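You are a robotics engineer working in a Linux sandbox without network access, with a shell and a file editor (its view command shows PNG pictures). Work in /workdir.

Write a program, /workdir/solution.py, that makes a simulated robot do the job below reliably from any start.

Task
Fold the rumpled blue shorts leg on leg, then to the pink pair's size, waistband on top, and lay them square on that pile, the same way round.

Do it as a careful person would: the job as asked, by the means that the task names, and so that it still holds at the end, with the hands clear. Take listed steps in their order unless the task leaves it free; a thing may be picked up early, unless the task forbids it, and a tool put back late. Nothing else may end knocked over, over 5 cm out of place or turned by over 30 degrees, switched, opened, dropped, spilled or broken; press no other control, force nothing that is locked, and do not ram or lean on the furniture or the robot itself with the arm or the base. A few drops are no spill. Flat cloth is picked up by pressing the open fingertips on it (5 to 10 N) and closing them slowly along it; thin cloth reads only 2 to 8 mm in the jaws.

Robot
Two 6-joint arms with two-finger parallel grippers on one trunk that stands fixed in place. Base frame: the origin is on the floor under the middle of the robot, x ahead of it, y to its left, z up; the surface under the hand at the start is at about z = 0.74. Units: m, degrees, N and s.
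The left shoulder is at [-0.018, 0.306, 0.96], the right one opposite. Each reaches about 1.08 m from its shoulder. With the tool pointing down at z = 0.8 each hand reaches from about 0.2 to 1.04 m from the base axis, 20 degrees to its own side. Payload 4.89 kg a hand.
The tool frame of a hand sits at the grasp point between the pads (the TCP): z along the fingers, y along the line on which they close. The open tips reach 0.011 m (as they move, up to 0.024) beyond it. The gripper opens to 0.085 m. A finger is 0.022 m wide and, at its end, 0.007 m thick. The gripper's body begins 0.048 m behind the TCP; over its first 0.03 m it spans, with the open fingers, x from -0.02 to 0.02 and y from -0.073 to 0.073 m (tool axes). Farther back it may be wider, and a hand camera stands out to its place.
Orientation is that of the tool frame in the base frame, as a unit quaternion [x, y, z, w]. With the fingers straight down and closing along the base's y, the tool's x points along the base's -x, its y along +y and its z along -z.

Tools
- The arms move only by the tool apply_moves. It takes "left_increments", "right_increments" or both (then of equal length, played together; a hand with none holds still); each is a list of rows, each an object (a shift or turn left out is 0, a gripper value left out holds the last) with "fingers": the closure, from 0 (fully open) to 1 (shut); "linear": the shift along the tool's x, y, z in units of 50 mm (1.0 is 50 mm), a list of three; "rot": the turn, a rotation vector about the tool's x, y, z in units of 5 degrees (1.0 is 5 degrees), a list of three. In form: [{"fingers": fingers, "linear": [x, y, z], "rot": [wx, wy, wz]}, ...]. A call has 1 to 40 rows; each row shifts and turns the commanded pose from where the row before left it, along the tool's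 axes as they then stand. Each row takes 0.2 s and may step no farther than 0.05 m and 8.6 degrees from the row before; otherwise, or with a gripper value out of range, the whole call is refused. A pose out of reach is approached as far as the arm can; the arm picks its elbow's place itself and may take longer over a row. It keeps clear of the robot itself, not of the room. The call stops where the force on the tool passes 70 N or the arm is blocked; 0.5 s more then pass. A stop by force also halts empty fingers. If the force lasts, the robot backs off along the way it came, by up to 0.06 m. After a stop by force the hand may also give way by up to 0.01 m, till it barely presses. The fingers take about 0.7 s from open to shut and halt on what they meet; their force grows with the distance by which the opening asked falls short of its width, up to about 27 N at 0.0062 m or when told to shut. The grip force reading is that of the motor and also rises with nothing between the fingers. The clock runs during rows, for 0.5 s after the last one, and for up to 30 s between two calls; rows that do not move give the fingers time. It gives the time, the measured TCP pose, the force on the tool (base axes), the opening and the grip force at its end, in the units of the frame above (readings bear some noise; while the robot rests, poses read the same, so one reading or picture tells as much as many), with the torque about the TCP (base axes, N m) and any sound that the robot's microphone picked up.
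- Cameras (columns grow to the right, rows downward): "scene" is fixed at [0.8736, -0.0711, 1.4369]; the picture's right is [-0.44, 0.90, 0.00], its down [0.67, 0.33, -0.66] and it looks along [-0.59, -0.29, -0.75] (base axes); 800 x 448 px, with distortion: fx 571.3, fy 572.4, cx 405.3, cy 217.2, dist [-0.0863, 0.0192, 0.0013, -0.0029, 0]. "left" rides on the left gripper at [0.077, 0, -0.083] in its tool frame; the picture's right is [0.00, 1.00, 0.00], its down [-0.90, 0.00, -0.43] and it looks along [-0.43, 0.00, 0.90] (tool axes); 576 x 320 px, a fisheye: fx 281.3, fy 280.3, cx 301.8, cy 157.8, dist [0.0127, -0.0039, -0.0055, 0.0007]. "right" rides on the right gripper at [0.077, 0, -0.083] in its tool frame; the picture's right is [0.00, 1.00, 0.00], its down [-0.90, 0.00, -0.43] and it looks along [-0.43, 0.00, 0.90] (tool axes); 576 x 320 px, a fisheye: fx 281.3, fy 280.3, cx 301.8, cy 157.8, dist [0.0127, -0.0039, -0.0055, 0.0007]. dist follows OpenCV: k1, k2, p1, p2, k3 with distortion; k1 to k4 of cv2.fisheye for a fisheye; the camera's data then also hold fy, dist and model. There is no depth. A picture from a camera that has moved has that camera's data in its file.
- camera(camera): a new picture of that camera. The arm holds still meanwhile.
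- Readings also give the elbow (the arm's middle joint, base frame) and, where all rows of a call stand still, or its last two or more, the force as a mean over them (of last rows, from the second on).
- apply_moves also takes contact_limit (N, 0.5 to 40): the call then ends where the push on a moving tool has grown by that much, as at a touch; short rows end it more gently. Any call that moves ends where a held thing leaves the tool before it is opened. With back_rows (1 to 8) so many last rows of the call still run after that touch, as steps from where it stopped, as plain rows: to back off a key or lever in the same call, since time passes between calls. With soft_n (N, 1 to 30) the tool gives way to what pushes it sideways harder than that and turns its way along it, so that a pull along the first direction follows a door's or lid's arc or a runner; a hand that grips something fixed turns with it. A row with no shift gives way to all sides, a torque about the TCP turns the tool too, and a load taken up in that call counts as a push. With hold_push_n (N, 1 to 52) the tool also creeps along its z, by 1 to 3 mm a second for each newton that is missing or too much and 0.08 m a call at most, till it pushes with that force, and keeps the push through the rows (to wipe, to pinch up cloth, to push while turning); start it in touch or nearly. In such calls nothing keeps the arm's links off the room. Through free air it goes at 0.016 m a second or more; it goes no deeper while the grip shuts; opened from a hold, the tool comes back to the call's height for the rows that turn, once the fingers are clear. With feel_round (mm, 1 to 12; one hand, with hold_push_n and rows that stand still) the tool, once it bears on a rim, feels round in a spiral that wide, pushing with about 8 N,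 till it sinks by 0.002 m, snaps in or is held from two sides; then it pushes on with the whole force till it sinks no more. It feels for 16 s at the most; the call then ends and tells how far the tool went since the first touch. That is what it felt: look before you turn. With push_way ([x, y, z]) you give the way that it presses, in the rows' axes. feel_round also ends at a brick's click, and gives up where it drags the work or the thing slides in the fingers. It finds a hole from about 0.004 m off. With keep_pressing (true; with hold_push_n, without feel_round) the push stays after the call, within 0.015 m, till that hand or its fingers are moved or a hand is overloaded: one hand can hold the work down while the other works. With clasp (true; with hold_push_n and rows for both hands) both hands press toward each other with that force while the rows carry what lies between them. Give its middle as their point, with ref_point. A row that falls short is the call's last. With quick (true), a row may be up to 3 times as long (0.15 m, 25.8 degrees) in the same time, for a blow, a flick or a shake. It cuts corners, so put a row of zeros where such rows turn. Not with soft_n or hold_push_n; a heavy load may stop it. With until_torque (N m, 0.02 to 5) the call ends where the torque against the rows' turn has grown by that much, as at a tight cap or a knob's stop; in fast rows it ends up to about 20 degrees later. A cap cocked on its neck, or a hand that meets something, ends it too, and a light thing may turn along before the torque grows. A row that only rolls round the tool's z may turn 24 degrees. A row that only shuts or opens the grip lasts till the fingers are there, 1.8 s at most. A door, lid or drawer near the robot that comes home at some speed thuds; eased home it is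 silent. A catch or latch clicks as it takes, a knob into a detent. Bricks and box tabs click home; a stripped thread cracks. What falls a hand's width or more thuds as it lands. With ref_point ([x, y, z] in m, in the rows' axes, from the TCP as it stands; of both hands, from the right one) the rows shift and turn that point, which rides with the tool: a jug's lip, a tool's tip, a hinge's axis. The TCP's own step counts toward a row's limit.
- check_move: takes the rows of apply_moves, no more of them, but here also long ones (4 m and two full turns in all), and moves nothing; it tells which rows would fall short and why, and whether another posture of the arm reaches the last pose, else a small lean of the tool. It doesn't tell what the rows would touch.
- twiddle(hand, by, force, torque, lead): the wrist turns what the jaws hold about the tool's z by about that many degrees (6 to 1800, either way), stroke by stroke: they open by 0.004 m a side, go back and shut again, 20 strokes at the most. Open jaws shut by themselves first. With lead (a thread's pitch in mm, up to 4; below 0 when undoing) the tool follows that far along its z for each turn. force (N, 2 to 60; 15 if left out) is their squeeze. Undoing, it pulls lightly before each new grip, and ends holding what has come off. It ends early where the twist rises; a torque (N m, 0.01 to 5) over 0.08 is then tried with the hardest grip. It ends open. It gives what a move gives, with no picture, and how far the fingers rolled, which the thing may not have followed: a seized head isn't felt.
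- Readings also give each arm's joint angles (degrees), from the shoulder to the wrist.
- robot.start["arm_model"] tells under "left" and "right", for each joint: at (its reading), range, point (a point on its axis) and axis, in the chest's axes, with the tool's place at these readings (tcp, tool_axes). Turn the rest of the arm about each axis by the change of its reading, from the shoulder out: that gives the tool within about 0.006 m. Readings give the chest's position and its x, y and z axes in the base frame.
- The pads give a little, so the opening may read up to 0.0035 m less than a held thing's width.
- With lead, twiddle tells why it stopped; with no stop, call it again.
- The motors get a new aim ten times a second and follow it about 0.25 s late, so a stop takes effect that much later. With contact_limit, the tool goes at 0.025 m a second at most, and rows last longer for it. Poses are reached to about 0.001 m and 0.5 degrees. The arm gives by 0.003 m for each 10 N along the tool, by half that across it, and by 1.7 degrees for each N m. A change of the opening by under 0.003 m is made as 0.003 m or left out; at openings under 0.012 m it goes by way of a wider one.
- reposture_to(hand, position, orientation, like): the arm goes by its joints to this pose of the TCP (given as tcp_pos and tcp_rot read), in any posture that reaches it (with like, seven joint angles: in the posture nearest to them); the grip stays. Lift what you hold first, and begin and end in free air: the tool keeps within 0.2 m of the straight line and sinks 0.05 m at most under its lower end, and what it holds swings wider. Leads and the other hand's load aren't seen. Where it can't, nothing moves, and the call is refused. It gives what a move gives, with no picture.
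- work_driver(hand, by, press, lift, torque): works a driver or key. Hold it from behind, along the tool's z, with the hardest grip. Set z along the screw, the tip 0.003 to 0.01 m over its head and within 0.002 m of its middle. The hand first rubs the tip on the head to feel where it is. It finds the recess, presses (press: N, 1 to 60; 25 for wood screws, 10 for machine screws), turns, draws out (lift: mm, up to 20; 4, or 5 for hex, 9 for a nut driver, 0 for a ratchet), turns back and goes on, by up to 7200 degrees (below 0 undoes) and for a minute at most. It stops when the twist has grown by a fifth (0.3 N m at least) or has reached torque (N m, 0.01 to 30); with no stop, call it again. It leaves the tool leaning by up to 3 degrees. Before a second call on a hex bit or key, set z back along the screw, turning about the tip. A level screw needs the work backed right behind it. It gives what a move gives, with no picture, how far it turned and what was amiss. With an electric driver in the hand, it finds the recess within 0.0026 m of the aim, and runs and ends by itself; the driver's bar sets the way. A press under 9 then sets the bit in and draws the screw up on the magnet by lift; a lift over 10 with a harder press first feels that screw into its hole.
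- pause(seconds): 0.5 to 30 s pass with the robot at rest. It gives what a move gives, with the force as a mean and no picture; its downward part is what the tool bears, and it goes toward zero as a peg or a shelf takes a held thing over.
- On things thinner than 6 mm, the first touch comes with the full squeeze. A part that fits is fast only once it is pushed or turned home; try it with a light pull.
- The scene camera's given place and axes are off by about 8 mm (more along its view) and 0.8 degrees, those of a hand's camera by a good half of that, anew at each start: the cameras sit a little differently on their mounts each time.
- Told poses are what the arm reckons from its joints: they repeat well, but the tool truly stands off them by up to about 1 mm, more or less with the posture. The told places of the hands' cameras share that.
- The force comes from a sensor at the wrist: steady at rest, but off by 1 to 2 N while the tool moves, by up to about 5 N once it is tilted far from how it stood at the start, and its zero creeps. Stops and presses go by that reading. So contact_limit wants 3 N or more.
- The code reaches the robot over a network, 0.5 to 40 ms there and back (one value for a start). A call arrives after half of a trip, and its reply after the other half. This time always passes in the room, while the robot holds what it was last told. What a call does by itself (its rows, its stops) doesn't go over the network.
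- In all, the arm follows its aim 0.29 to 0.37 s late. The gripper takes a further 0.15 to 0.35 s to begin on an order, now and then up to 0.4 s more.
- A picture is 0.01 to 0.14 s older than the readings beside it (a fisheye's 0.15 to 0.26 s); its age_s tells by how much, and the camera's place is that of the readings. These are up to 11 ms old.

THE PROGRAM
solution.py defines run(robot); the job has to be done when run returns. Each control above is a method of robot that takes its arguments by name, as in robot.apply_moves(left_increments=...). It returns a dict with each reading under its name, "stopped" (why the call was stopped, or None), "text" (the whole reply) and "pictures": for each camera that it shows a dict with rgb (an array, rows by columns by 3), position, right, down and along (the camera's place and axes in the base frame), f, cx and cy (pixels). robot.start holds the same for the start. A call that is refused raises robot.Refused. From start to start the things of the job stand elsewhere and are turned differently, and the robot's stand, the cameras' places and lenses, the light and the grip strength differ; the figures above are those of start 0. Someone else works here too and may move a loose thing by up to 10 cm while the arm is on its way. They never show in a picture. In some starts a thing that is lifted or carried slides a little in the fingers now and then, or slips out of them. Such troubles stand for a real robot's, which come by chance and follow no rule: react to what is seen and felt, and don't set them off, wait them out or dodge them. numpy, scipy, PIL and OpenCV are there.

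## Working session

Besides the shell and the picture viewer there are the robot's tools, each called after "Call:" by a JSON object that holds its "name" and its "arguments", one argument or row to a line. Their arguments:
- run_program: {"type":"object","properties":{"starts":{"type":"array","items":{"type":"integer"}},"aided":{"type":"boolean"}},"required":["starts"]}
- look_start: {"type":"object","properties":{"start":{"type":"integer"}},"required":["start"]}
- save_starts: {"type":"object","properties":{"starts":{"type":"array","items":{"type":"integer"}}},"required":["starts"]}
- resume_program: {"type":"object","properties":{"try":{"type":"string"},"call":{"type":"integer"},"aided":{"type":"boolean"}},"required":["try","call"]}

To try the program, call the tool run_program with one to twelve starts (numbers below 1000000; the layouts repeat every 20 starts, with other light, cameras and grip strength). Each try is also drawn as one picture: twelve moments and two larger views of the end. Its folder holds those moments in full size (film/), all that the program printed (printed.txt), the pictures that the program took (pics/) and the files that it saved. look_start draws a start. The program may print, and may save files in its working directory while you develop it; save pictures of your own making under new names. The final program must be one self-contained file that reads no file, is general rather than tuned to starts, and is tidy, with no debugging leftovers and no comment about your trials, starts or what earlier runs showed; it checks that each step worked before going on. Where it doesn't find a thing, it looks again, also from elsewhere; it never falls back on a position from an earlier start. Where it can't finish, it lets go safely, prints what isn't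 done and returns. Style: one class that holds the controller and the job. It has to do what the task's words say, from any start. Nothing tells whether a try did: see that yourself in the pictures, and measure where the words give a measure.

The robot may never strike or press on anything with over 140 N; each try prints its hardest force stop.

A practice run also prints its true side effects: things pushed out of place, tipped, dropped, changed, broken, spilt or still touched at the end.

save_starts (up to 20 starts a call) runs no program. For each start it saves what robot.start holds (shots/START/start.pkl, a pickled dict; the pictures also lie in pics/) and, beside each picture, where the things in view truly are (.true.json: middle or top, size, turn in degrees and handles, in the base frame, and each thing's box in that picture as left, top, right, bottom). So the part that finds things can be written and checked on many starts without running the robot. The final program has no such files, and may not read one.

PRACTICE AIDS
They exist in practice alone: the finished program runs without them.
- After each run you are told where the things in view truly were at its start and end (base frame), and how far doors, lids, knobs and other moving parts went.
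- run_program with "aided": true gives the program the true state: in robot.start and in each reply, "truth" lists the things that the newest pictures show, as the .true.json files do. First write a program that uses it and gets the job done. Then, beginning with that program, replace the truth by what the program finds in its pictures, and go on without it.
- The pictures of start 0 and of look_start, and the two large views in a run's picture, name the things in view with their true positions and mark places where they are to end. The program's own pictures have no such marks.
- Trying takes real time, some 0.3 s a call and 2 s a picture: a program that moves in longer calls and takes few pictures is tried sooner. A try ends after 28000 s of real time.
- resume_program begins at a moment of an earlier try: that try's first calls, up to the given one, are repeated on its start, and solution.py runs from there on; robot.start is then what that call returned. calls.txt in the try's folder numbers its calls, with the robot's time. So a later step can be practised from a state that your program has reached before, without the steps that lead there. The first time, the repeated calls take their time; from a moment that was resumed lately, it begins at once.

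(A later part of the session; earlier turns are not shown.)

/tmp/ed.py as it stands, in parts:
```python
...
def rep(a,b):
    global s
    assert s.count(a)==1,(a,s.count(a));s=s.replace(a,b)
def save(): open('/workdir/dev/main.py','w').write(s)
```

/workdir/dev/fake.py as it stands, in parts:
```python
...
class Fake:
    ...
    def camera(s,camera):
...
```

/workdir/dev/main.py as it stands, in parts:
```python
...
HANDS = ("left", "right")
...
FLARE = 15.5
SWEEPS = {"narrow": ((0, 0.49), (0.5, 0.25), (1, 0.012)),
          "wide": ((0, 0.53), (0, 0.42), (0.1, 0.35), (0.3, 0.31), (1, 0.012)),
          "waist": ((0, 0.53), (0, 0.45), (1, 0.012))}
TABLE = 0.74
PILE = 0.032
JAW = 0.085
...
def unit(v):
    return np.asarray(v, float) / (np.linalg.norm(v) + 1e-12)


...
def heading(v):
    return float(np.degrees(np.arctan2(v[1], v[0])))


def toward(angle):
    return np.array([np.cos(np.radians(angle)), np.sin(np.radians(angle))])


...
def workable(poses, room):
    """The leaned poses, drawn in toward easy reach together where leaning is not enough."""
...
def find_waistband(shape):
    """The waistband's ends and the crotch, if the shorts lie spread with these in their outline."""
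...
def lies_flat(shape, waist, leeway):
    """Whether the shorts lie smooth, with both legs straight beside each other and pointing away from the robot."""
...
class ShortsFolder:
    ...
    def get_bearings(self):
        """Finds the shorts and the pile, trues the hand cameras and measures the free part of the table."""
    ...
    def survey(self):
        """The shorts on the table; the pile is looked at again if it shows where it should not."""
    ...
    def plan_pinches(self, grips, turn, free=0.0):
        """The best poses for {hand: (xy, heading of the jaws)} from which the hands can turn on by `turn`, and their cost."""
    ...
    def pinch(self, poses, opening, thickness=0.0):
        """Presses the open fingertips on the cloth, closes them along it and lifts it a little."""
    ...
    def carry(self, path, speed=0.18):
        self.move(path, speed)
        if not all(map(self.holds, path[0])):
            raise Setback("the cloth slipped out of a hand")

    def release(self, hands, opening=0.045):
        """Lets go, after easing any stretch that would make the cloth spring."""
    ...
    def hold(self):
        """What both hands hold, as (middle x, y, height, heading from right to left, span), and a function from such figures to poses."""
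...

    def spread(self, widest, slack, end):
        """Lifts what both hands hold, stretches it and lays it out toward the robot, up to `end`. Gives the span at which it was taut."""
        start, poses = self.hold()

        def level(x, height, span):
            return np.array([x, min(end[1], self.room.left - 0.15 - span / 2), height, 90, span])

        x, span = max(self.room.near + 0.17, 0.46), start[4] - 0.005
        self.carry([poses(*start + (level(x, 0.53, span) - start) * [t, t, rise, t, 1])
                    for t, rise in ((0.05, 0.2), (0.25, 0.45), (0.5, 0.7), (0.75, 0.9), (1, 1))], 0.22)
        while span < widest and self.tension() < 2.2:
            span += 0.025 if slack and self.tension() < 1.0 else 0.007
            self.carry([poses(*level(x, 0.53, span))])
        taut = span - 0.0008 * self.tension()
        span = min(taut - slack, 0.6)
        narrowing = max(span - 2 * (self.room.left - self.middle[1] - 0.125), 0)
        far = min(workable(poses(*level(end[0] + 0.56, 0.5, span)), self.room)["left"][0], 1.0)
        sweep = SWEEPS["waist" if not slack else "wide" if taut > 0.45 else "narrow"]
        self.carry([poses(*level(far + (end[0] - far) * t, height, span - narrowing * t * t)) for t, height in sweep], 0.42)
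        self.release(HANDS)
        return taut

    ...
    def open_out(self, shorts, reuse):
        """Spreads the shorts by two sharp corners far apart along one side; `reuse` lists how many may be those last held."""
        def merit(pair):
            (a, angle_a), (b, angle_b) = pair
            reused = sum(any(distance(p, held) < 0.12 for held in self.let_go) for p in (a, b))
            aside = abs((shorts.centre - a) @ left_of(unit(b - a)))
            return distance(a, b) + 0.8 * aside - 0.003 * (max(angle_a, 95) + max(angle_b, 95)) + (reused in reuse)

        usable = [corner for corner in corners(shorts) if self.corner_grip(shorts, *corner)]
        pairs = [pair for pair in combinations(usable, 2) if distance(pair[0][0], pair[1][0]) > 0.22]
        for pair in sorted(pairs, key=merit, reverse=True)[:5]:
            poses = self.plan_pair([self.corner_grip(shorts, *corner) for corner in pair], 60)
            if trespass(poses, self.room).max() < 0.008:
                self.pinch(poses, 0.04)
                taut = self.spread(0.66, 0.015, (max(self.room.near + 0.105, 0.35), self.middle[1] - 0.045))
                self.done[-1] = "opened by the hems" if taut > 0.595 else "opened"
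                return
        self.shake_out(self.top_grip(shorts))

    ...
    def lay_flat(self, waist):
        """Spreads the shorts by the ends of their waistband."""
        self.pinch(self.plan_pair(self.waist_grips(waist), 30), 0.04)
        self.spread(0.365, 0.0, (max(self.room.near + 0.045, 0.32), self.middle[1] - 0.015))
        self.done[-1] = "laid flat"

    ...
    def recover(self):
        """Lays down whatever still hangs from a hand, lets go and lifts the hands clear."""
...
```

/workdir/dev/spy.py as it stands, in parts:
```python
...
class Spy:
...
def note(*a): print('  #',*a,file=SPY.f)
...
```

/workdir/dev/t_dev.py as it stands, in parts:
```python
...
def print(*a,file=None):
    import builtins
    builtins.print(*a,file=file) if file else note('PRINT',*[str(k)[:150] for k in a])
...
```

View /workdir/dev/m1.png

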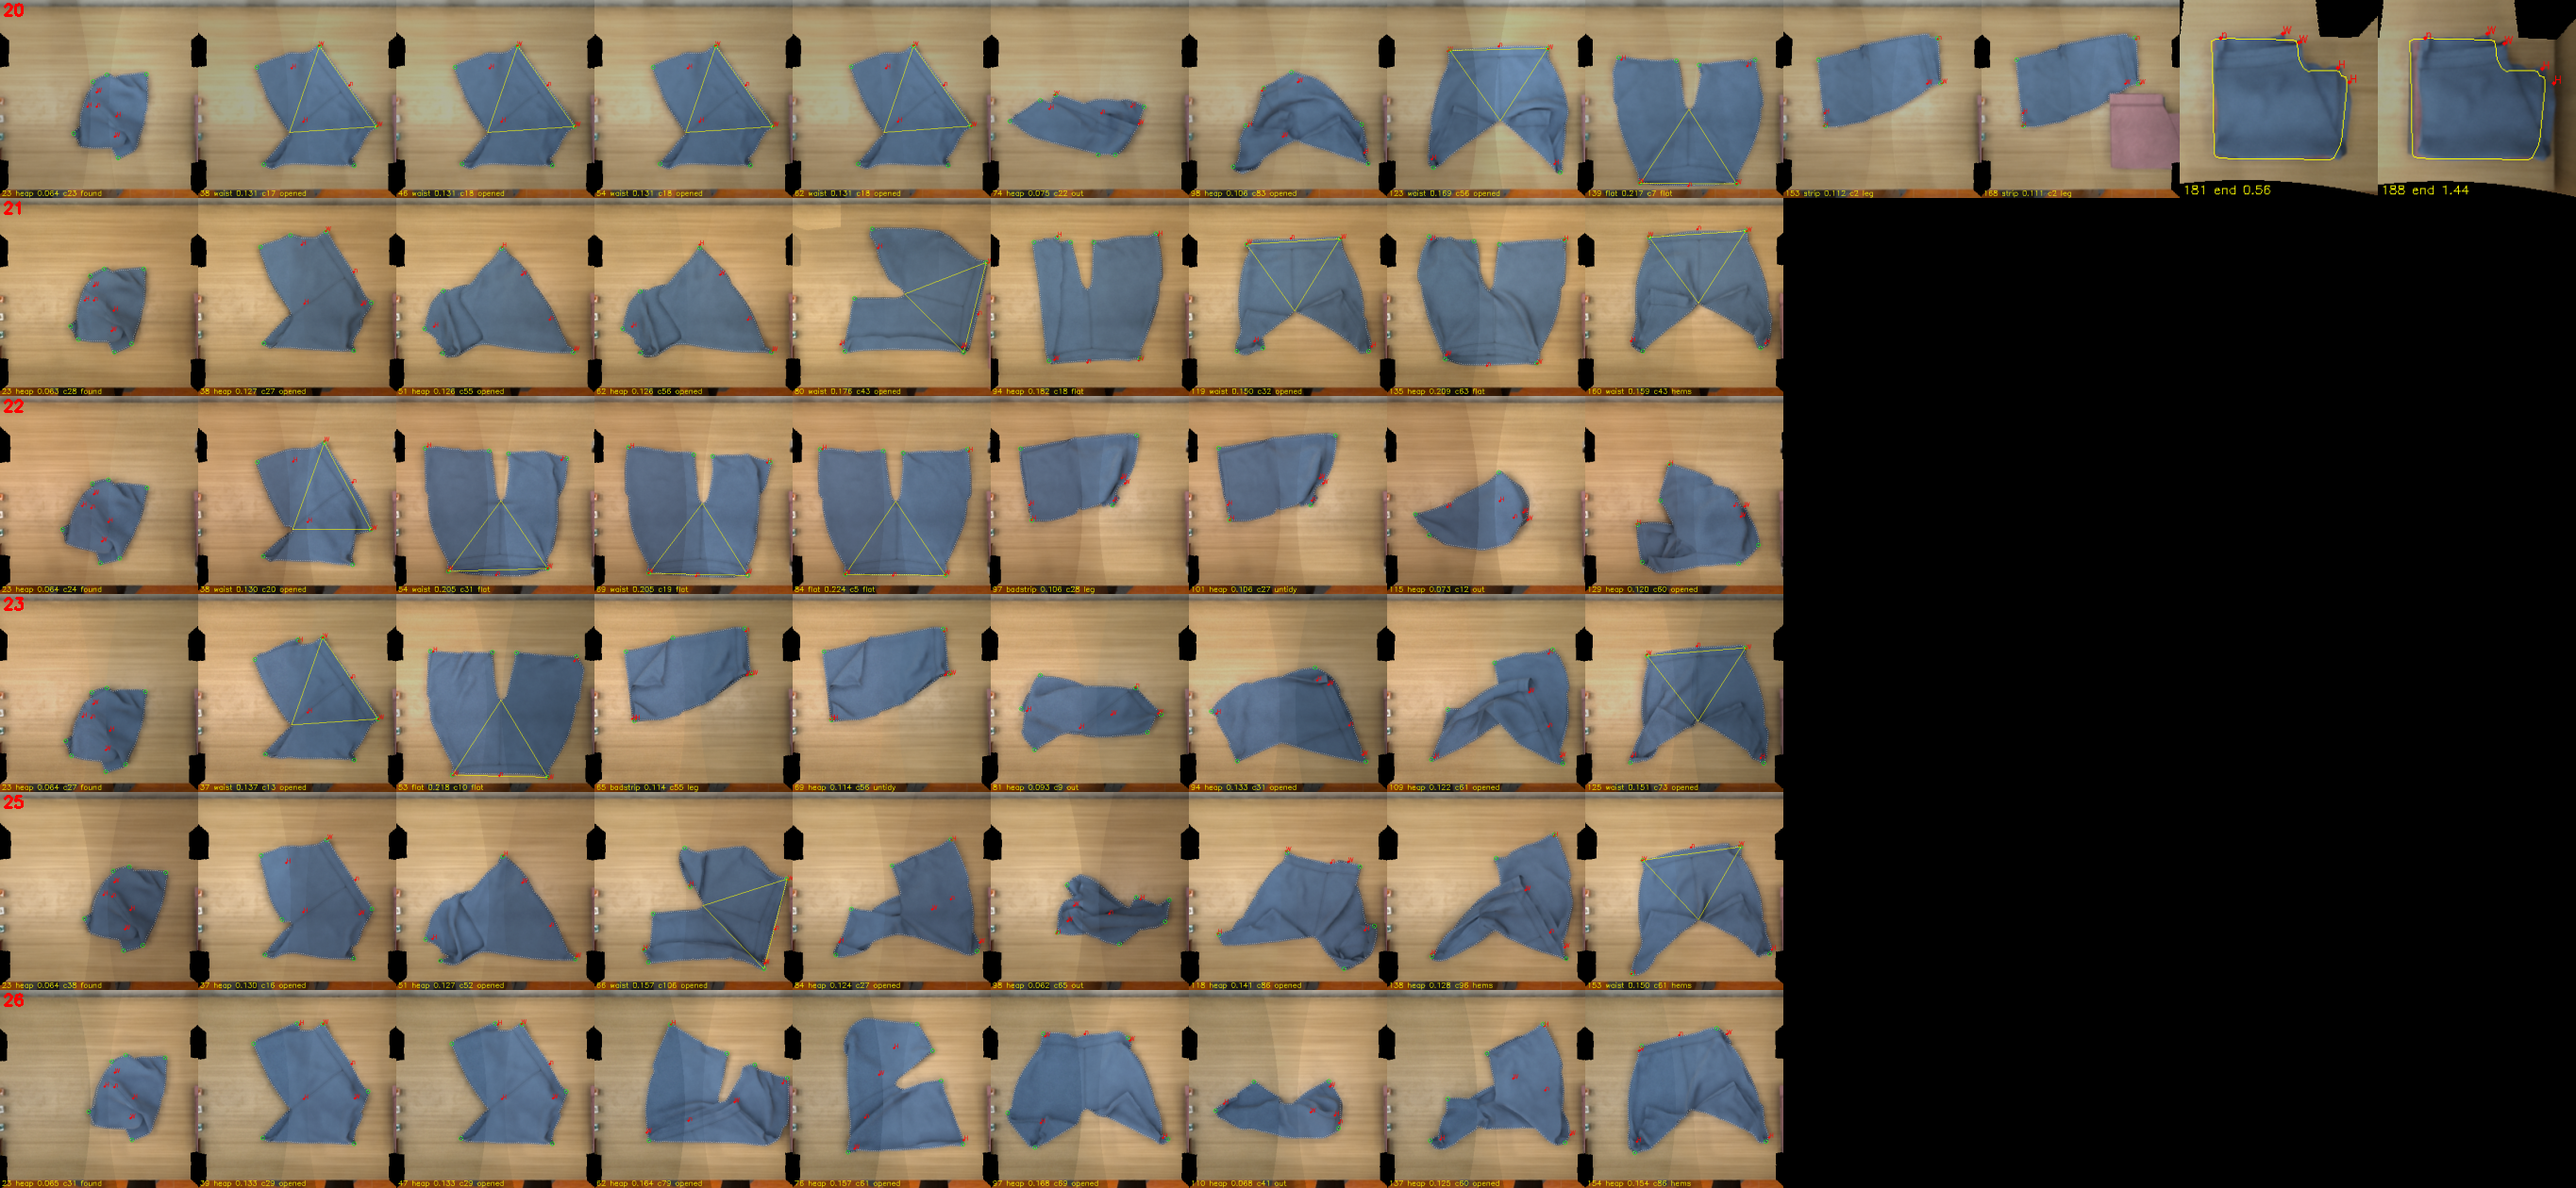

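View /workdir/dev/m2.png

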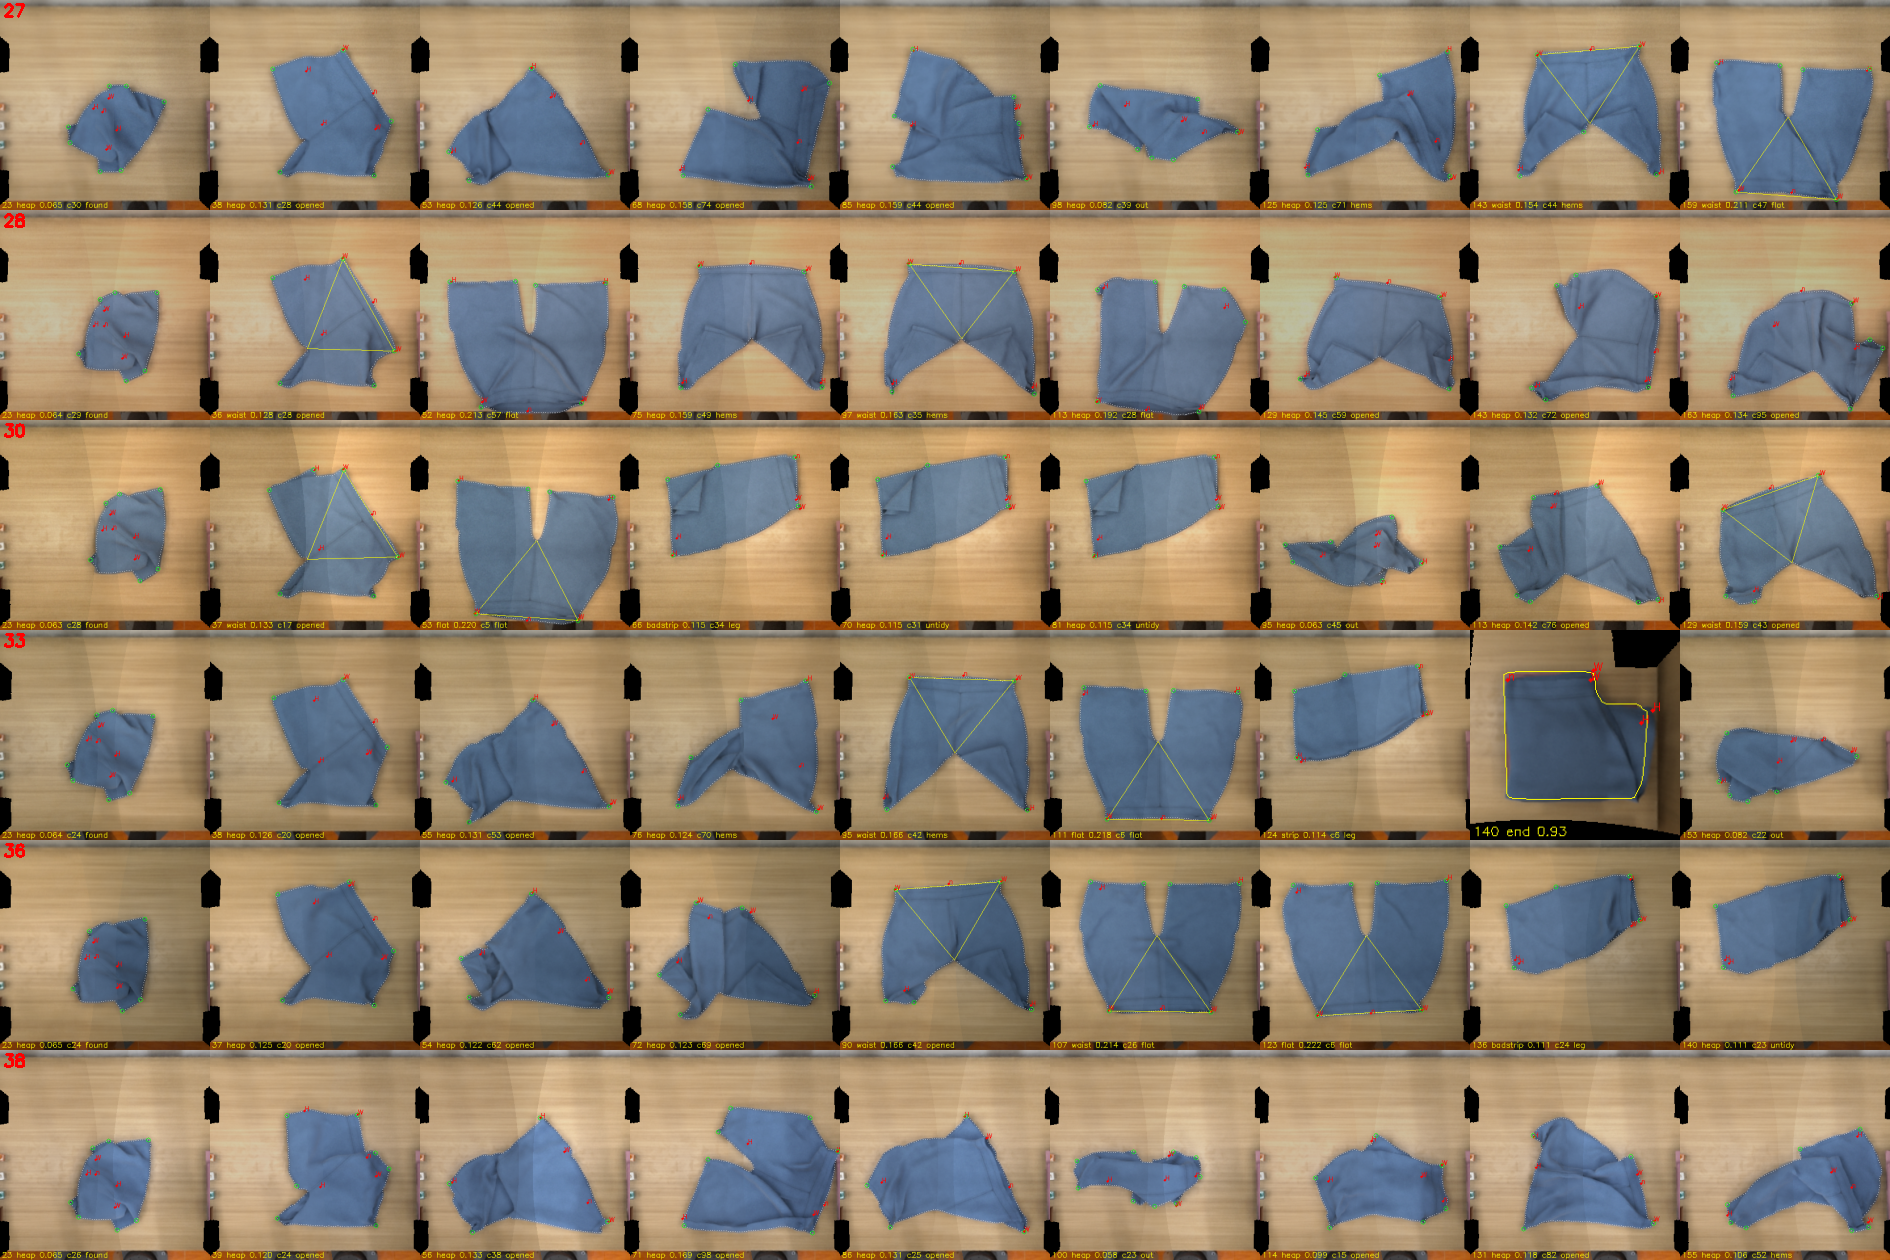

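```bash
cd /workdir
which gcc cc g++ clang tcc; python3 -c "import numba" ; python3 -c "import mujoco"
seg(){ grep -v '^    T' runs/$1/log.txt | awk -v a=$2 -v b=$3 '{ if (match($0,/^\[[0-9]+/)) n=substr($0,2,RLENGTH-1)+0; if (n>=a && n<=b) print }' | grep -v camera | cut -c1-260; }
echo 22; seg 031_start22 85 94; echo 36; seg 031_start36 124 133; echo 23; seg 031_start23 54 62; echo 20; seg 031_start20 39 43;  echo 26; seg 031_start26 40 43
```

```text
22
[85 t=168 r=869] left=12 right=12 quick=True | l [0.552, -0.071, 0.865] F[0.3, -0.6, -0.6] w45.2 g0 | r [0.311, -0.071, 0.864] F[0.0, 0.0, -0.1] w45.2 g0
[86 t=170 r=875] left=5 right=5 | l [0.552, -0.07, 0.765] F[-0.4, 0.0, 0.7] w45.2 g1 | r [0.313, -0.068, 0.765] F[0.2, -0.3, 1.6] w45.2 g0
[87 t=172 r=886] left=4 right=4 hold_push_n=7 | l [0.553, -0.07, 0.764] F[-1.5, 0.4, 7.3] w45.5 g2 | r [0.313, -0.068, 0.764] F[-0.6, -1.0, 8.2] w45.5 g1
[88 t=177 r=930] left=15 right=15 | l [0.552, -0.069, 0.782] F[0.1, -0.3, -1.2] w3.6 g23 | r [0.313, -0.069, 0.785] F[0.0, -0.1, -0.5] w8.8 g17
[89 t=183 r=971] left=26 right=26 | l [0.373, 0.151, 1.157] F[-0.2, -0.6, -1.2] w3.6 g24 | r [0.302, -0.047, 1.269] F[-0.1, 0.5, -1.2] w8.5 g18
[90 t=189 r=1019] left=29 right=29 | l [0.78, 0.002, 0.776] F[-0.3, -1.8, 3.9] w3.6 g24 | r [0.811, -0.234, 0.772] F[-0.8, 2.0, 0.2] w8.5 g17
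[91 t=190 r=1025] left=1 right=1 | l [0.781, 0.002, 0.776] F[-0.6, -1.2, 4.3] w3.6 g24 | r [0.81, -0.234, 0.772] F[-0.9, 1.2, 0.2] w8.5 g17
[92 t=192 r=1042] left=1 right=1 | l [0.781, 0.001, 0.776] F[-0.3, -0.2, -0.1] w44.8 g0 | r [0.81, -0.234, 0.772] F[-0.3, -0.3, 0.1] w45.5 g0
[93 t=194 r=1048] left=3 right=3 | l [0.78, 0.002, 0.874] F[-0.2, 0.3, -0.4] w45.2 g0 | r [0.81, -0.234, 0.871] F[-0.1, -0.1, -0.7] w45.5 g0
[94 t=197 r=1052] left=12 right=12 quick=True | l [0.539, 0.177, 1.18] F[0.0, -0.5, -0.6] w85.1 g0 | r [0.54, -0.288, 1.18] F[-0.1, -0.4, -1.7] w85.1 g0
36
[124 t=264 r=1595] left=12 right=12 quick=True | l [0.559, -0.162, 0.865] F[-0.5, -0.8, 0.2] w45.2 g0 | r [0.324, -0.169, 0.865] F[0.3, -0.7, 0.1] w45.2 g0
[125 t=266 r=1604] left=5 right=5 | l [0.56, -0.16, 0.765] F[-0.6, -0.2, 0.5] w45.2 g0 | r [0.325, -0.17, 0.766] F[0.2, 0.4, 2.3] w45.2 g1
[126 t=267 r=1625] left=4 right=4 hold_push_n=7 | l [0.56, -0.161, 0.764] F[-1.9, 0.5, 7.5] w45.5 g1 | r [0.325, -0.17, 0.765] F[-0.5, -0.8, 6.1] w45.5 g1
[127 t=272 r=1682] left=15 right=15 | l [0.56, -0.16, 0.782] F[0.2, -0.3, -0.7] w4.3 g44 | r [0.324, -0.17, 0.784] F[0.5, 0.0, -0.9] w4.9 g44
[128 t=278 r=1773] left=26 right=26 | l [0.322, 0.046, 1.159] F[-0.4, -1.5, -1.5] w4.3 g44 | r [0.253, -0.147, 1.27] F[0.0, -0.2, -1.8] w4.9 g44
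[129 t=285 r=1844] left=29 right=29 | l [0.731, -0.104, 0.773] F[-0.3, -1.8, 2.9] w4.3 g44 | r [0.766, -0.334, 0.776] F[-1.4, 2.1, 2.6] w4.9 g44
[130 t=286 r=1851] left=1 right=1 | l [0.731, -0.105, 0.773] F[0.3, -1.0, 2.8] w4.3 g43 | r [0.766, -0.333, 0.775] F[-0.1, 0.9, 2.3] w4.9 g44
[131 t=287 r=1862] left=1 right=1 | l [0.731, -0.105, 0.772] F[-0.3, -0.5, 0.0] w45.5 g0 | r [0.765, -0.333, 0.774] F[0.4, -0.1, 0.1] w44.7 g0
[132 t=288 r=1867] left=3 right=3 | l [0.731, -0.105, 0.871] F[0.0, -1.2, -0.6] w45.5 g0 | r [0.766, -0.333, 0.874] F[0.3, -0.1, -0.7] w44.7 g0
[133 t=292 r=1870] left=12 right=12 quick=True | l [0.49, 0.076, 1.18] F[-0.6, -0.5, 0.5] w85.3 g0 | r [0.491, -0.388, 1.181] F[-0.3, -0.4, -1.5] w84.7 g0
23
[54 t=104 r=542] left=12 right=12 quick=True | l [0.601, -0.176, 0.865] F[0.2, 0.8, 0.7] w45.1 g0 | r [0.353, -0.172, 0.864] F[0.0, 0.3, -0.1] w44.9 g0
[55 t=105 r=549] left=5 right=5 | l [0.599, -0.176, 0.764] F[0.4, 0.0, 1.0] w45.1 g1 | r [0.352, -0.172, 0.765] F[0.9, 0.7, 1.7] w45.1 g0
[56 t=107 r=560] left=4 right=4 hold_push_n=7 | l [0.6, -0.177, 0.764] F[-0.1, 0.7, 5.9] w45.5 g0 | r [0.352, -0.171, 0.765] F[-0.3, 0.0, 8.3] w45.5 g1
[57 t=114 r=635] left=15 right=15 | l [0.6, -0.177, 0.782] F[-0.1, 0.0, 0.1] w5.3 g23 | r [0.352, -0.171, 0.784] F[-0.1, 0.5, -0.8] w4.4 g22
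[58 t=120 r=696] left=26 right=26 | l [0.425, 0.058, 1.152] F[0.0, 0.0, -0.5] w4.8 g23 | r [0.354, -0.15, 1.27] F[0.2, 0.9, -1.5] w3.5 g23
[59 t=126 r=760] left=29 right=29 | l [0.831, -0.09, 0.775] F[0.1, -0.4, 1.9] w4.8 g23 | r [0.867, -0.334, 0.773] F[-0.7, 1.6, 0.9] w3.5 g22
[60 t=128 r=777] left=1 right=1 | l [0.831, -0.09, 0.774] F[-0.6, 0.1, 0.7] w44.9 g0 | r [0.866, -0.334, 0.772] F[0.3, 0.1, 0.2] w45.5 g0
[61 t=130 r=784] left=3 right=3 | l [0.832, -0.09, 0.874] F[0.0, 0.0, -0.4] w44.9 g0 | r [0.866, -0.334, 0.872] F[0.0, 1.3, -0.6] w45.5 g0
[62 t=134 r=787] left=12 right=12 quick=True | l [0.593, 0.078, 1.18] F[0.3, -0.1, 1.1] w84.7 g0 | r [0.591, -0.388, 1.179] F[-0.6, 1.1, 0.1] w85.1 g0
20
[39 t=68 r=319] left=14 right=14 quick=True | l [0.804, -0.331, 0.864] F[-1.2, 1.8, 0.6] w40.1 g0 | r [0.552, -0.527, 0.865] F[-0.4, -0.2, 0.5] w40.5 g0
[40 t=69 r=320] left=8 right=8 | l [0.802, -0.332, 0.852] F[-1.3, 1.4, 0.8] w40.1 g0 | r [0.551, -0.527, 0.837] F[0.1, 0.0, 1.2] w40.5 g0 !!left hand out of reach, approached as far as the arm can: row 2 (row 2: joint 3 at its end (1 is at the shoulder); short
  # PRINT Setback: a hand fell short of its goal
[41 t=70 r=321] left=1 right=1 | l [0.802, -0.332, 0.852] F[-0.9, 1.4, 0.7] w50.7 g0 | r [0.551, -0.527, 0.837] F[0.2, 0.1, 1.0] w51.3 g0
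[42 t=71 r=322] left=3 right=3 | l [0.801, -0.33, 0.949] F[-1.6, 2.1, 1.2] w50.7 g0 | r [0.551, -0.527, 0.937] F[0.4, 0.0, 0.4] w51.3 g0
[43 t=74 r=326] left=12 right=12 quick=True | l [0.591, -0.021, 1.18] F[-0.8, 0.3, 0.5] w84.7 g0 | r [0.59, -0.488, 1.18] F[0.3, 0.1, 1.3] w85.3 g0
26
[40 t=60 r=277] left=7 right=7 quick=True | l [0.356, -0.048, 0.864] F[-0.2, -0.1, 0.0] w39.6 g0 | r [0.766, 0.057, 0.866] F[0.2, -0.3, -1.0] w39.9 g0
[41 t=61 r=278] left=5 right=5 | l [0.355, -0.05, 0.829] F[0.5, -0.1, -0.4] w39.6 g0 | r [0.766, 0.057, 0.857] F[0.1, 0.4, -0.7] w39.9 g0 !!right hand out of reach, approached as far as the arm can: row 1 (row 1: the arm would meet the other arm; short by 0.02
  # PRINT Setback: a hand fell short of its goal
[42 t=62 r=279] left=1 right=1 | l [0.355, -0.05, 0.829] F[0.5, -0.1, -0.3] w50.8 g0 | r [0.766, 0.057, 0.857] F[-0.2, 0.6, -0.9] w50.8 g0
[43 t=64 r=280] left=3 right=3 | l [0.356, -0.05, 0.93] F[0.4, 0.0, -0.7] w50.8 g0 | r [0.765, 0.057, 0.956] F[0.0, 0.1, -0.3] w50.8 g0which: no gcc in (/usr/local/sbin:/usr/local/bin:/usr/sbin:/usr/bin:/sbin:/bin)
which: no cc in (/usr/local/sbin:/usr/local/bin:/usr/sbin:/usr/bin:/sbin:/bin)
which: no g++ in (/usr/local/sbin:/usr/local/bin:/usr/sbin:/usr/bin:/sbin:/bin)
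which: no clang in (/usr/local/sbin:/usr/local/bin:/usr/sbin:/usr/bin:/sbin:/bin)
which: no tcc in (/usr/local/sbin:/usr/local/bin:/usr/sbin:/usr/bin:/sbin:/bin)
Traceback (most recent call last):
  File "<string>", line 1, in <module>
    import numba
ModuleNotFoundError: No module named 'numba'
```

View /workdir/dev/m1.png

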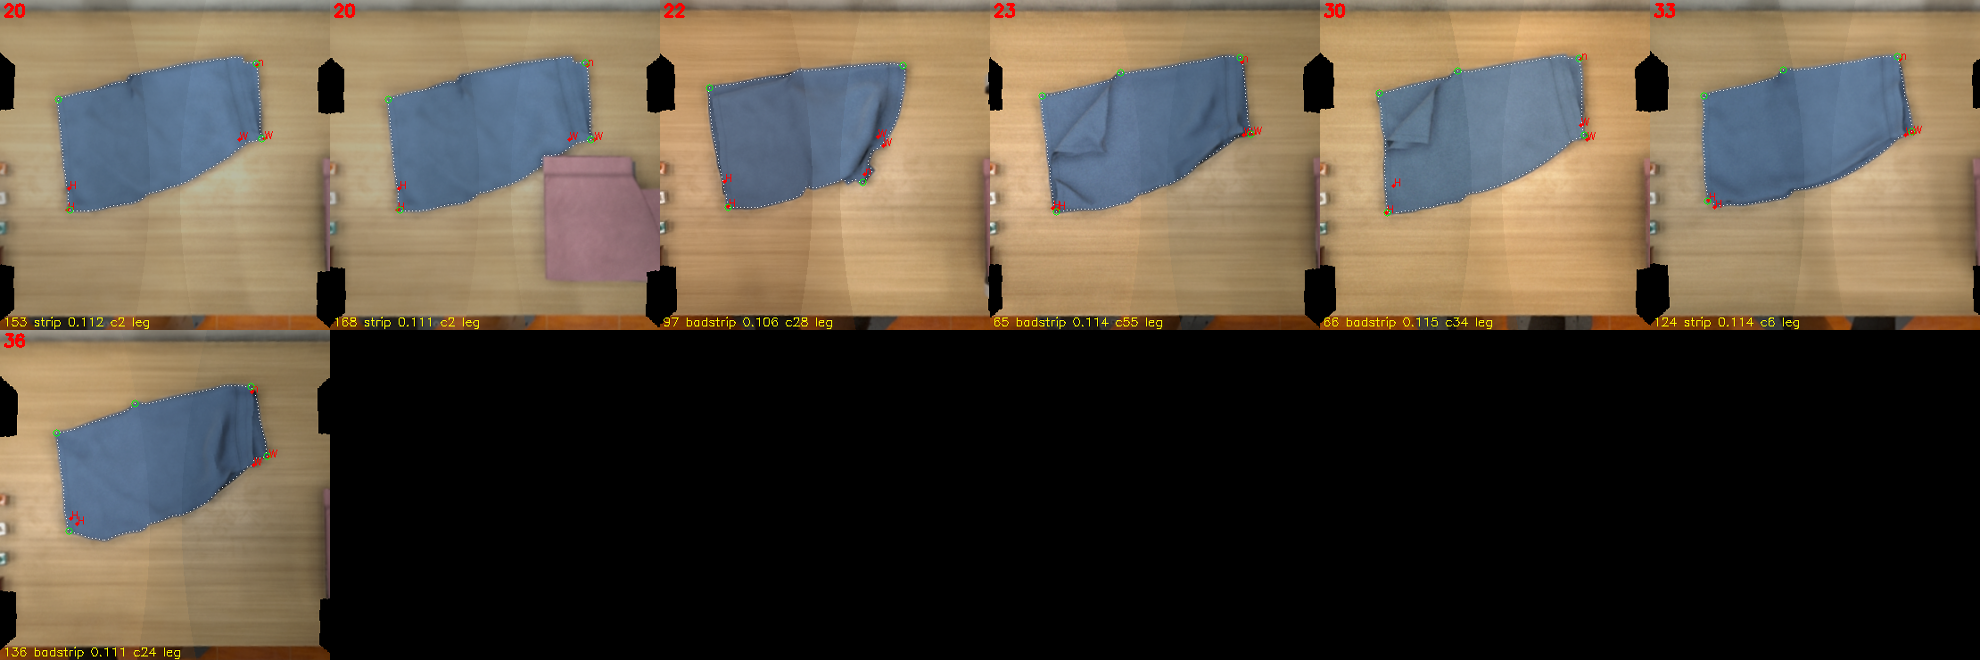

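View /workdir/dev/m2.png

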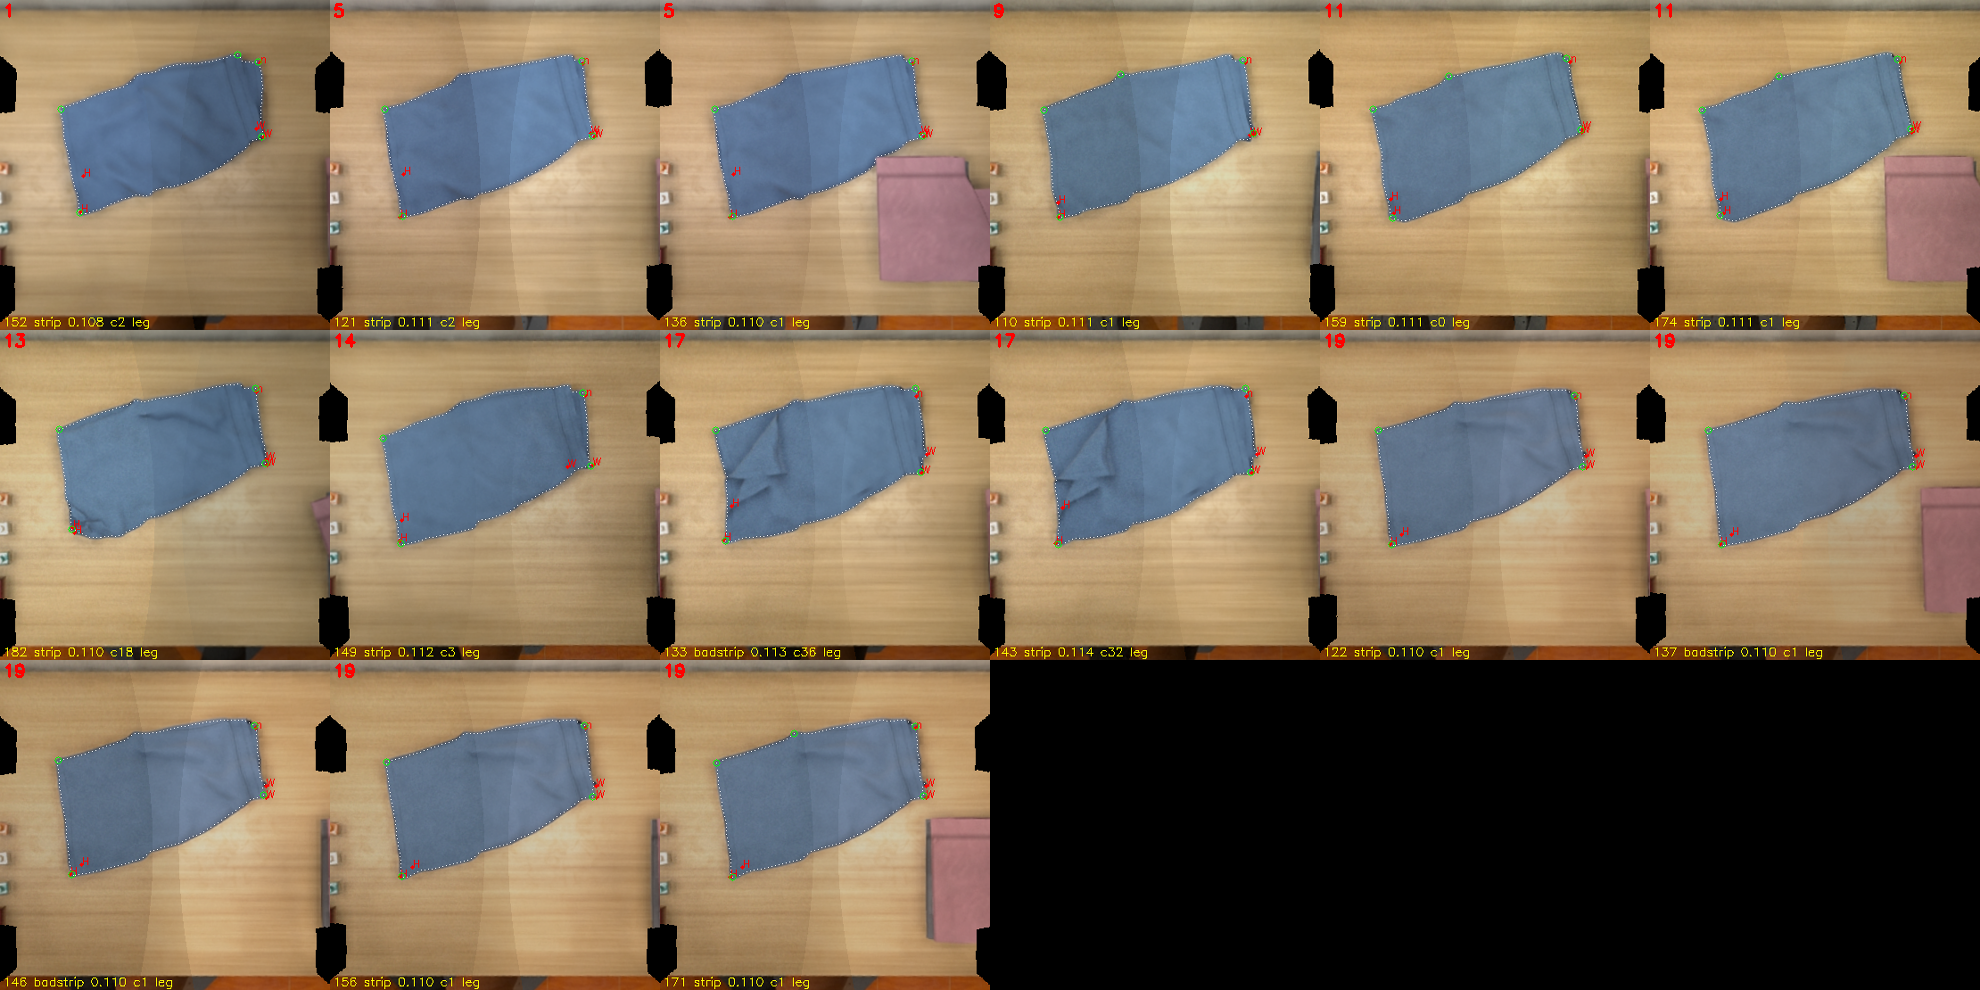

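```bash
cd /workdir && cat dev/ed.py && cp dev/main.py dev/main_031.py && python3 - <<'E'
exec(open('/workdir/dev/ed.py').read())
rep('''SWEEPS = {"narrow": ((0, 0.49), (0.5, 0.25), (1, 0.012)),
          "wide": ((0, 0.53), (0, 0.42), (0.1, 0.35), (0.3, 0.31), (1, 0.012)),
          "waist": ((0, 0.53), (0, 0.45), (1, 0.012))}''','''SWEEPS = {"narrow": ((0, 0.49, 0), (0.7, 0.155, -0.08), (1, 0.012, 0)),
          "wide": ((0, 0.53, 0), (0, 0.42, 0), (0.1, 0.35, 0), (0.3, 0.31, 0), (1, 0.012, 0)),
          "waist": ((0, 0.53, 0), (0, 0.45, 0), (1, 0.012, 0))}''')
rep('''        sweep = SWEEPS["waist" if not slack else "wide" if taut > 0.45 else "narrow"]
        self.carry([poses(*level(far + (end[0] - far) * t, height, span - narrowing * t * t)) for t, height in sweep], 0.42)''','''        self.carry([poses(*level(far + (end - far) * t, height, span - narrowing * t * t) + [0, aside, 0, 0, 0])
                    for t, height, aside in SWEEPS[kind]], SWEEP_SPEED[kind])''')
rep('''        far = min(workable(poses(*level(end[0] + 0.56, 0.5, span)), self.room)["left"][0], 1.0)''','''        kind = "waist" if not slack else "wide" if taut > 0.45 else "narrow"
        end = max(self.room.near + 0.105, 0.35) if kind == "wide" else max(self.room.near + 0.05, 0.32)
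        far = min(workable(poses(*level(end + 0.56, 0.5, span)), self.room)["left"][0], 1.0)''')
rep('''    def spread(self, widest, slack, end):
        """Lifts what both hands hold, stretches it and lays it out toward the robot, up to `end`. Gives the span at which it was taut."""''','''    def spread(self, widest, slack):
        """Lifts what both hands hold, stretches it and lays it out toward the robot. Gives the span at which it was taut."""''')
rep('''            return np.array([x, min(end[1], self.room.left - 0.15 - span / 2), height, 90, span])''','''            y = np.clip(0.0, self.middle[1] - 0.045, self.middle[1] + 0.03) if slack else self.middle[1] - 0.015
            return np.array([x, min(y, self.room.left - 0.165 - span / 2), height, 90, span])''')
rep('''self.spread(0.66, 0.015, (max(self.room.near + 0.105, 0.35), self.middle[1] - 0.045))''','''self.spread(0.66, 0.015)''')
rep('''self.spread(0.365, 0.0, (max(self.room.near + 0.045, 0.32), self.middle[1] - 0.015))''','''self.spread(0.365, 0.0)''')
rep('''TABLE = 0.74
''','''SWEEP_SPEED = {"narrow": 0.42, "wide": 0.42, "waist": 0.42}
TABLE = 0.74
''')
save()
E
cat > dev/x1.py <<'E'
class Exp(Dev):
    def snap(j,tag):
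        ims=[j.robot.camera(camera=c)['pictures'][c]['rgb'] for c in ('scene','left','right')]
        im=np.hstack([cv2.resize(i,(576,320)) for i in ims])[...,::-1].copy()
        cv2.imwrite(f's{SPY.n:03d}_{tag}.png',im)
    def fold_legs(self, waist):
        down = unit(waist.crotch - waist.middle)
        grips = {"left": (waist.crotch - (0.016 + 0.006 * self.misses) * down, heading(down) + 90),
                 "right": (waist.middle + 0.02 * down, heading(down) + 90)}
        angle, tilt = 70, 28
        self.pinch(self.plan_pinches(grips, angle - heading(down))[0], 0.045)
        start, poses = self.hold()
        span, way = start[4], toward(angle - 90)
        (reach, drop), depth = span * toward(tilt), 0.497
        end = [min(self.room.back - 0.12, 0.93), self.middle[1] - 0.18] + reach / 2 * toward(angle)
        top = np.array([*end - way * (depth + 0.05), depth + 0.01 - drop / 2, angle, span])
        lift = ((0, 0.25, 0), (0, 0.55, 0.1), (0.1, 0.95, 0.3), (0.5, 1, 0.65), (1, 1, 1))
        P=[poses(*start + (top - start) * [t, t, rise, turn, 1], tilt) for t, rise, turn in lift]
        self.carry(P[:2]);self.snap('a');self.carry(P[2:3]);self.snap('b');self.carry(P[3:]);self.snap('c')
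        brush = [poses(*top + [*way * ahead, -sink, 0, 0], tilt) for ahead, sink in ((0.0, 0.05), (0.14, 0.09),(.25,.2))]
        self.carry(brush,.16);self.snap('d')
        low = poses(*end - way * drop, 0.01 + drop / 2, angle, span, tilt)
        self.carry([low, {**low, "right": low["right"] + [*way * drop, -drop, 0, 0, 0]}], 0.16)
        self.release(HANDS)
        self.done[-1] = "leg on leg"
    def work(j):
        j.get_bearings()
        for i in range(5):
            s=j.survey();w=find_waistband(s)
            if j.done[-1]=='leg on leg' or i==4: break
            try:
                if j.done[-1]=='found': j.open_out(s,[0,1])
                elif not w: break
                elif j.done[-1]=='laid flat' and (lies_flat(s,w,2) or i==3): j.fold_legs(w)
                else: j.lay_flat(w)
            except (Setback,j.robot.Refused) as e: print('Setback:',e);j.recover()
def run(robot):
    global JOB,RNG
    RNG=np.random.default_rng(int(robot.start['pictures']['scene']['rgb'].sum())+SEED)
    robot=Spy(robot);JOB=Exp(robot)
    try: JOB.work()
    except Exception: note(_tb.format_exc())
    note('DONE',JOB.done,'t',robot.t)
E
cat > dev/bx.sh <<'E'
cd /workdir; (cat dev/main.py dev/spy.py; echo "STEPS_DEV=12;SEED=${2:-0}"; cat dev/t_dev.py dev/$1.py) > solution.py
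E
sh dev/bx.sh x1; cat dev/fake.py | head -80
```

```text
s=open('/workdir/dev/main.py').read()
def between(a,b,new):
    global s
    i=s.index(a);j=s.index(b,i) if b else len(s)
    s=s[:i]+new+s[j:]
def rep(a,b):
    global s
    assert s.count(a)==1,(a,s.count(a));s=s.replace(a,b)
def save(): open('/workdir/dev/main.py','w').write(s)
"""dry run: kinematic fake robot to catch exceptions"""
import sys,pickle,json,os;sys.path.insert(0,'/workdir');sys.path.insert(0,'/workdir/dev');os.makedirs('/tmp/fk',exist_ok=True);os.chdir('/tmp/fk')
import numpy as np,solution as S,cv2
from off import PILES
from scipy.spatial.transform import Rotation as Rot
HEAP=[(.33,-.12),(.3,.06),(.1,.15),(.08,.08),(0,0),(.1,-.07)]
FLAT=[(0,-.185),(.29,-.28),(.47,-.29),(.47,-.05),(.29,0),(.47,.05),(.47,.29),(.29,.28),(0,.185)]
OPEN=[(.45-x,y) for x,y in FLAT]
STRIP=np.array([(0,0),(-.29,0),(-.45,-.04),(-.46,-.285),(-.29,-.275),(0,-.185)])@np.array([[.94,-.34],[.34,.94]])+[.58,-.12]
PACK=np.array([(.135,.155),(-.135,.155),(-.135,-.12),(.07,-.145),(.07,-.05),(.135,-.03)])
class Fake:
    class Refused(Exception): pass
    def __init__(s,i):
        s.start=pickle.load(open(f'/workdir/shots/{i}/start.pkl','rb'));s.st=dict(s.start);s.st['text']='';s.st['stopped']=None
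        s.P=np.array(PILES[i]);s.Q=s.P.copy();s.start['truth']=[dict(name='folded pink shorts',centre=[*s.P,0]),dict(name='blue shorts',own_corners=[[.5,0,.74]]*4,neck=[.5,0,.74],top_z=.8)]
        s.M=np.array([max(s.P[0]-.15,.32),s.P[1]+.5]);s.k=0;s.held=False
    def pause(s,seconds): return s.st
    def apply_moves(s,**k):
        for h in S.HANDS:
            p=np.array(s.st[h+'_tcp_pos']);R=Rot.from_quat(s.st[h+'_tcp_rot']);p0=p
            for r in k.get(h+'_increments',[]):
                m=3 if k.get('quick') else 1
                assert np.linalg.norm(r.get('linear',0))<=m and np.linalg.norm(r.get('rot',0))<=1.72*m
                p=p+R.apply(r.get('linear',[0,0,0]))*.05;R=R*Rot.from_rotvec(np.array(r.get('rot',[0,0,0]))*5,degrees=True)
                if 'fingers' in r: assert 0<=r['fingers']<=1;s.st[h+'_grip_width']=max(.085*(1-r["fingers"]),.006)
            if k.get('hold_push_n',0)>12: s.Q=s.Q+(p-p0)[:2]
            s.st[h+'_tcp_pos']=p.tolist();s.st[h+'_tcp_rot']=R.as_quat().tolist();s.st[h+'_grip_force']=20;s.st[h+'_ft_force']=[0,0,5*(p[2]<.78)]
        held=any(s.st[h+'_grip_width']<.01 for h in S.HANDS);s.k+=s.held and not held;s.held=held
        s.st['time']+=.5+.2*max(len(k.get(h+'_increments',[])) for h in S.HANDS)
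        return s.st
    def camera(s,camera):
        if camera=='scene': return s.st
        p=np.array(s.st[camera+'_tcp_pos']);R=Rot.from_quat(s.st[camera+'_tcp_rot']).as_matrix()
        pic=dict(s.start['pictures'][camera],position=p+R@[.077,0,-.083],right=R[:,1],down=R@[-.9,0,-.43],along=R@[-.43,0,.9])
        q=S.SimpleNamespace(**pic,axes=np.column_stack([pic['right'],pic['down'],pic['along']]));im=np.full((320,576,3),150,np.uint8)
        def poly(P,z,c):
            P=np.array(P);P=np.concatenate([np.linspace(a,b,20) for a,b in zip(P,np.roll(P,-1,0))])
            cv2.fillPoly(im,[S.project(q,np.c_[P,[z]*len(P)])[0].round().astype(np.int32)],c)
        poly(s.P+[(-.21,-.19),(.48,-.19),(.48,.87),(-.21,.87)],.74,(200,165,120));poly(s.Q+PACK,.77,(180,125,145))
        if s.k<4: poly(s.M+[HEAP,OPEN,FLAT,STRIP][s.k],.745,(70,110,160))
        else: poly(s.Q+PACK,.78,(70,110,160))
        return dict(s.st,pictures={camera:dict(pic,rgb=im)})
for i in sys.argv[1:]:
    S.run(Fake(int(i)));print(i,*[l[:200] for l in open('log.txt') if not l.startswith('[')])
```

```bash
cd /workdir && python3 - <<'E'
s=open('dev/x1.py').read()
s=s.replace("else: j.lay_flat(w)","else: SWEEP_SPEED['waist']=RNG.choice([.42,.7,.7]);print('v',SWEEP_SPEED['waist']);j.lay_flat(w)")
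open('dev/x1.py','w').write(s)
E
sh dev/bx.sh x1; python3 dev/fake.py 6
```

```text
6     T [[0.5, 0, 0.74], [0.5, 0, 0.74], [0.5, 0, 0.74], [0.5, 0, 0.74]] [0.5, 0, 0.74] None top 0.8 None
   # seen pile [ 0.422 -0.362] [0.272 0.3  ] -0.0
   # pile [ 0.422 -0.362] [0.272 0.3  ] -0.0 room [-0.21   0.47  -0.175  0.858]
   # {'left': [-1.7, -2.6, -0.0, 1.8, -1.4, -0.1, 2.9], 'right': [2.0, -0.7, 1.1, -0.5, 1.0, -1.5, 5.6]}
   # STATE found -> heap t 9 area 0.051 creases 0 [99, 76, 130, 89] None
   # taut 0.672
   # STATE opened by the hems -> waist t 40 area 0.227 creases 0 [101, 110, 118, 91, 114, 111] [0.368 0.299 0.002]
   # PRINT v 0.42
   # taut 0.368
   # STATE laid flat -> flat t 68 area 0.227 creases 0 [116, 100, 117, 118, 90, 115] [0.368 0.296 0.002]
   # STATE leg on leg -> strip t 94 area 0.108 creases 0 [88, 108, 103, 116] None
   # DONE ['found', 'opened by the hems', 'laid flat', 'leg on leg'] t 93.70000000000003
```

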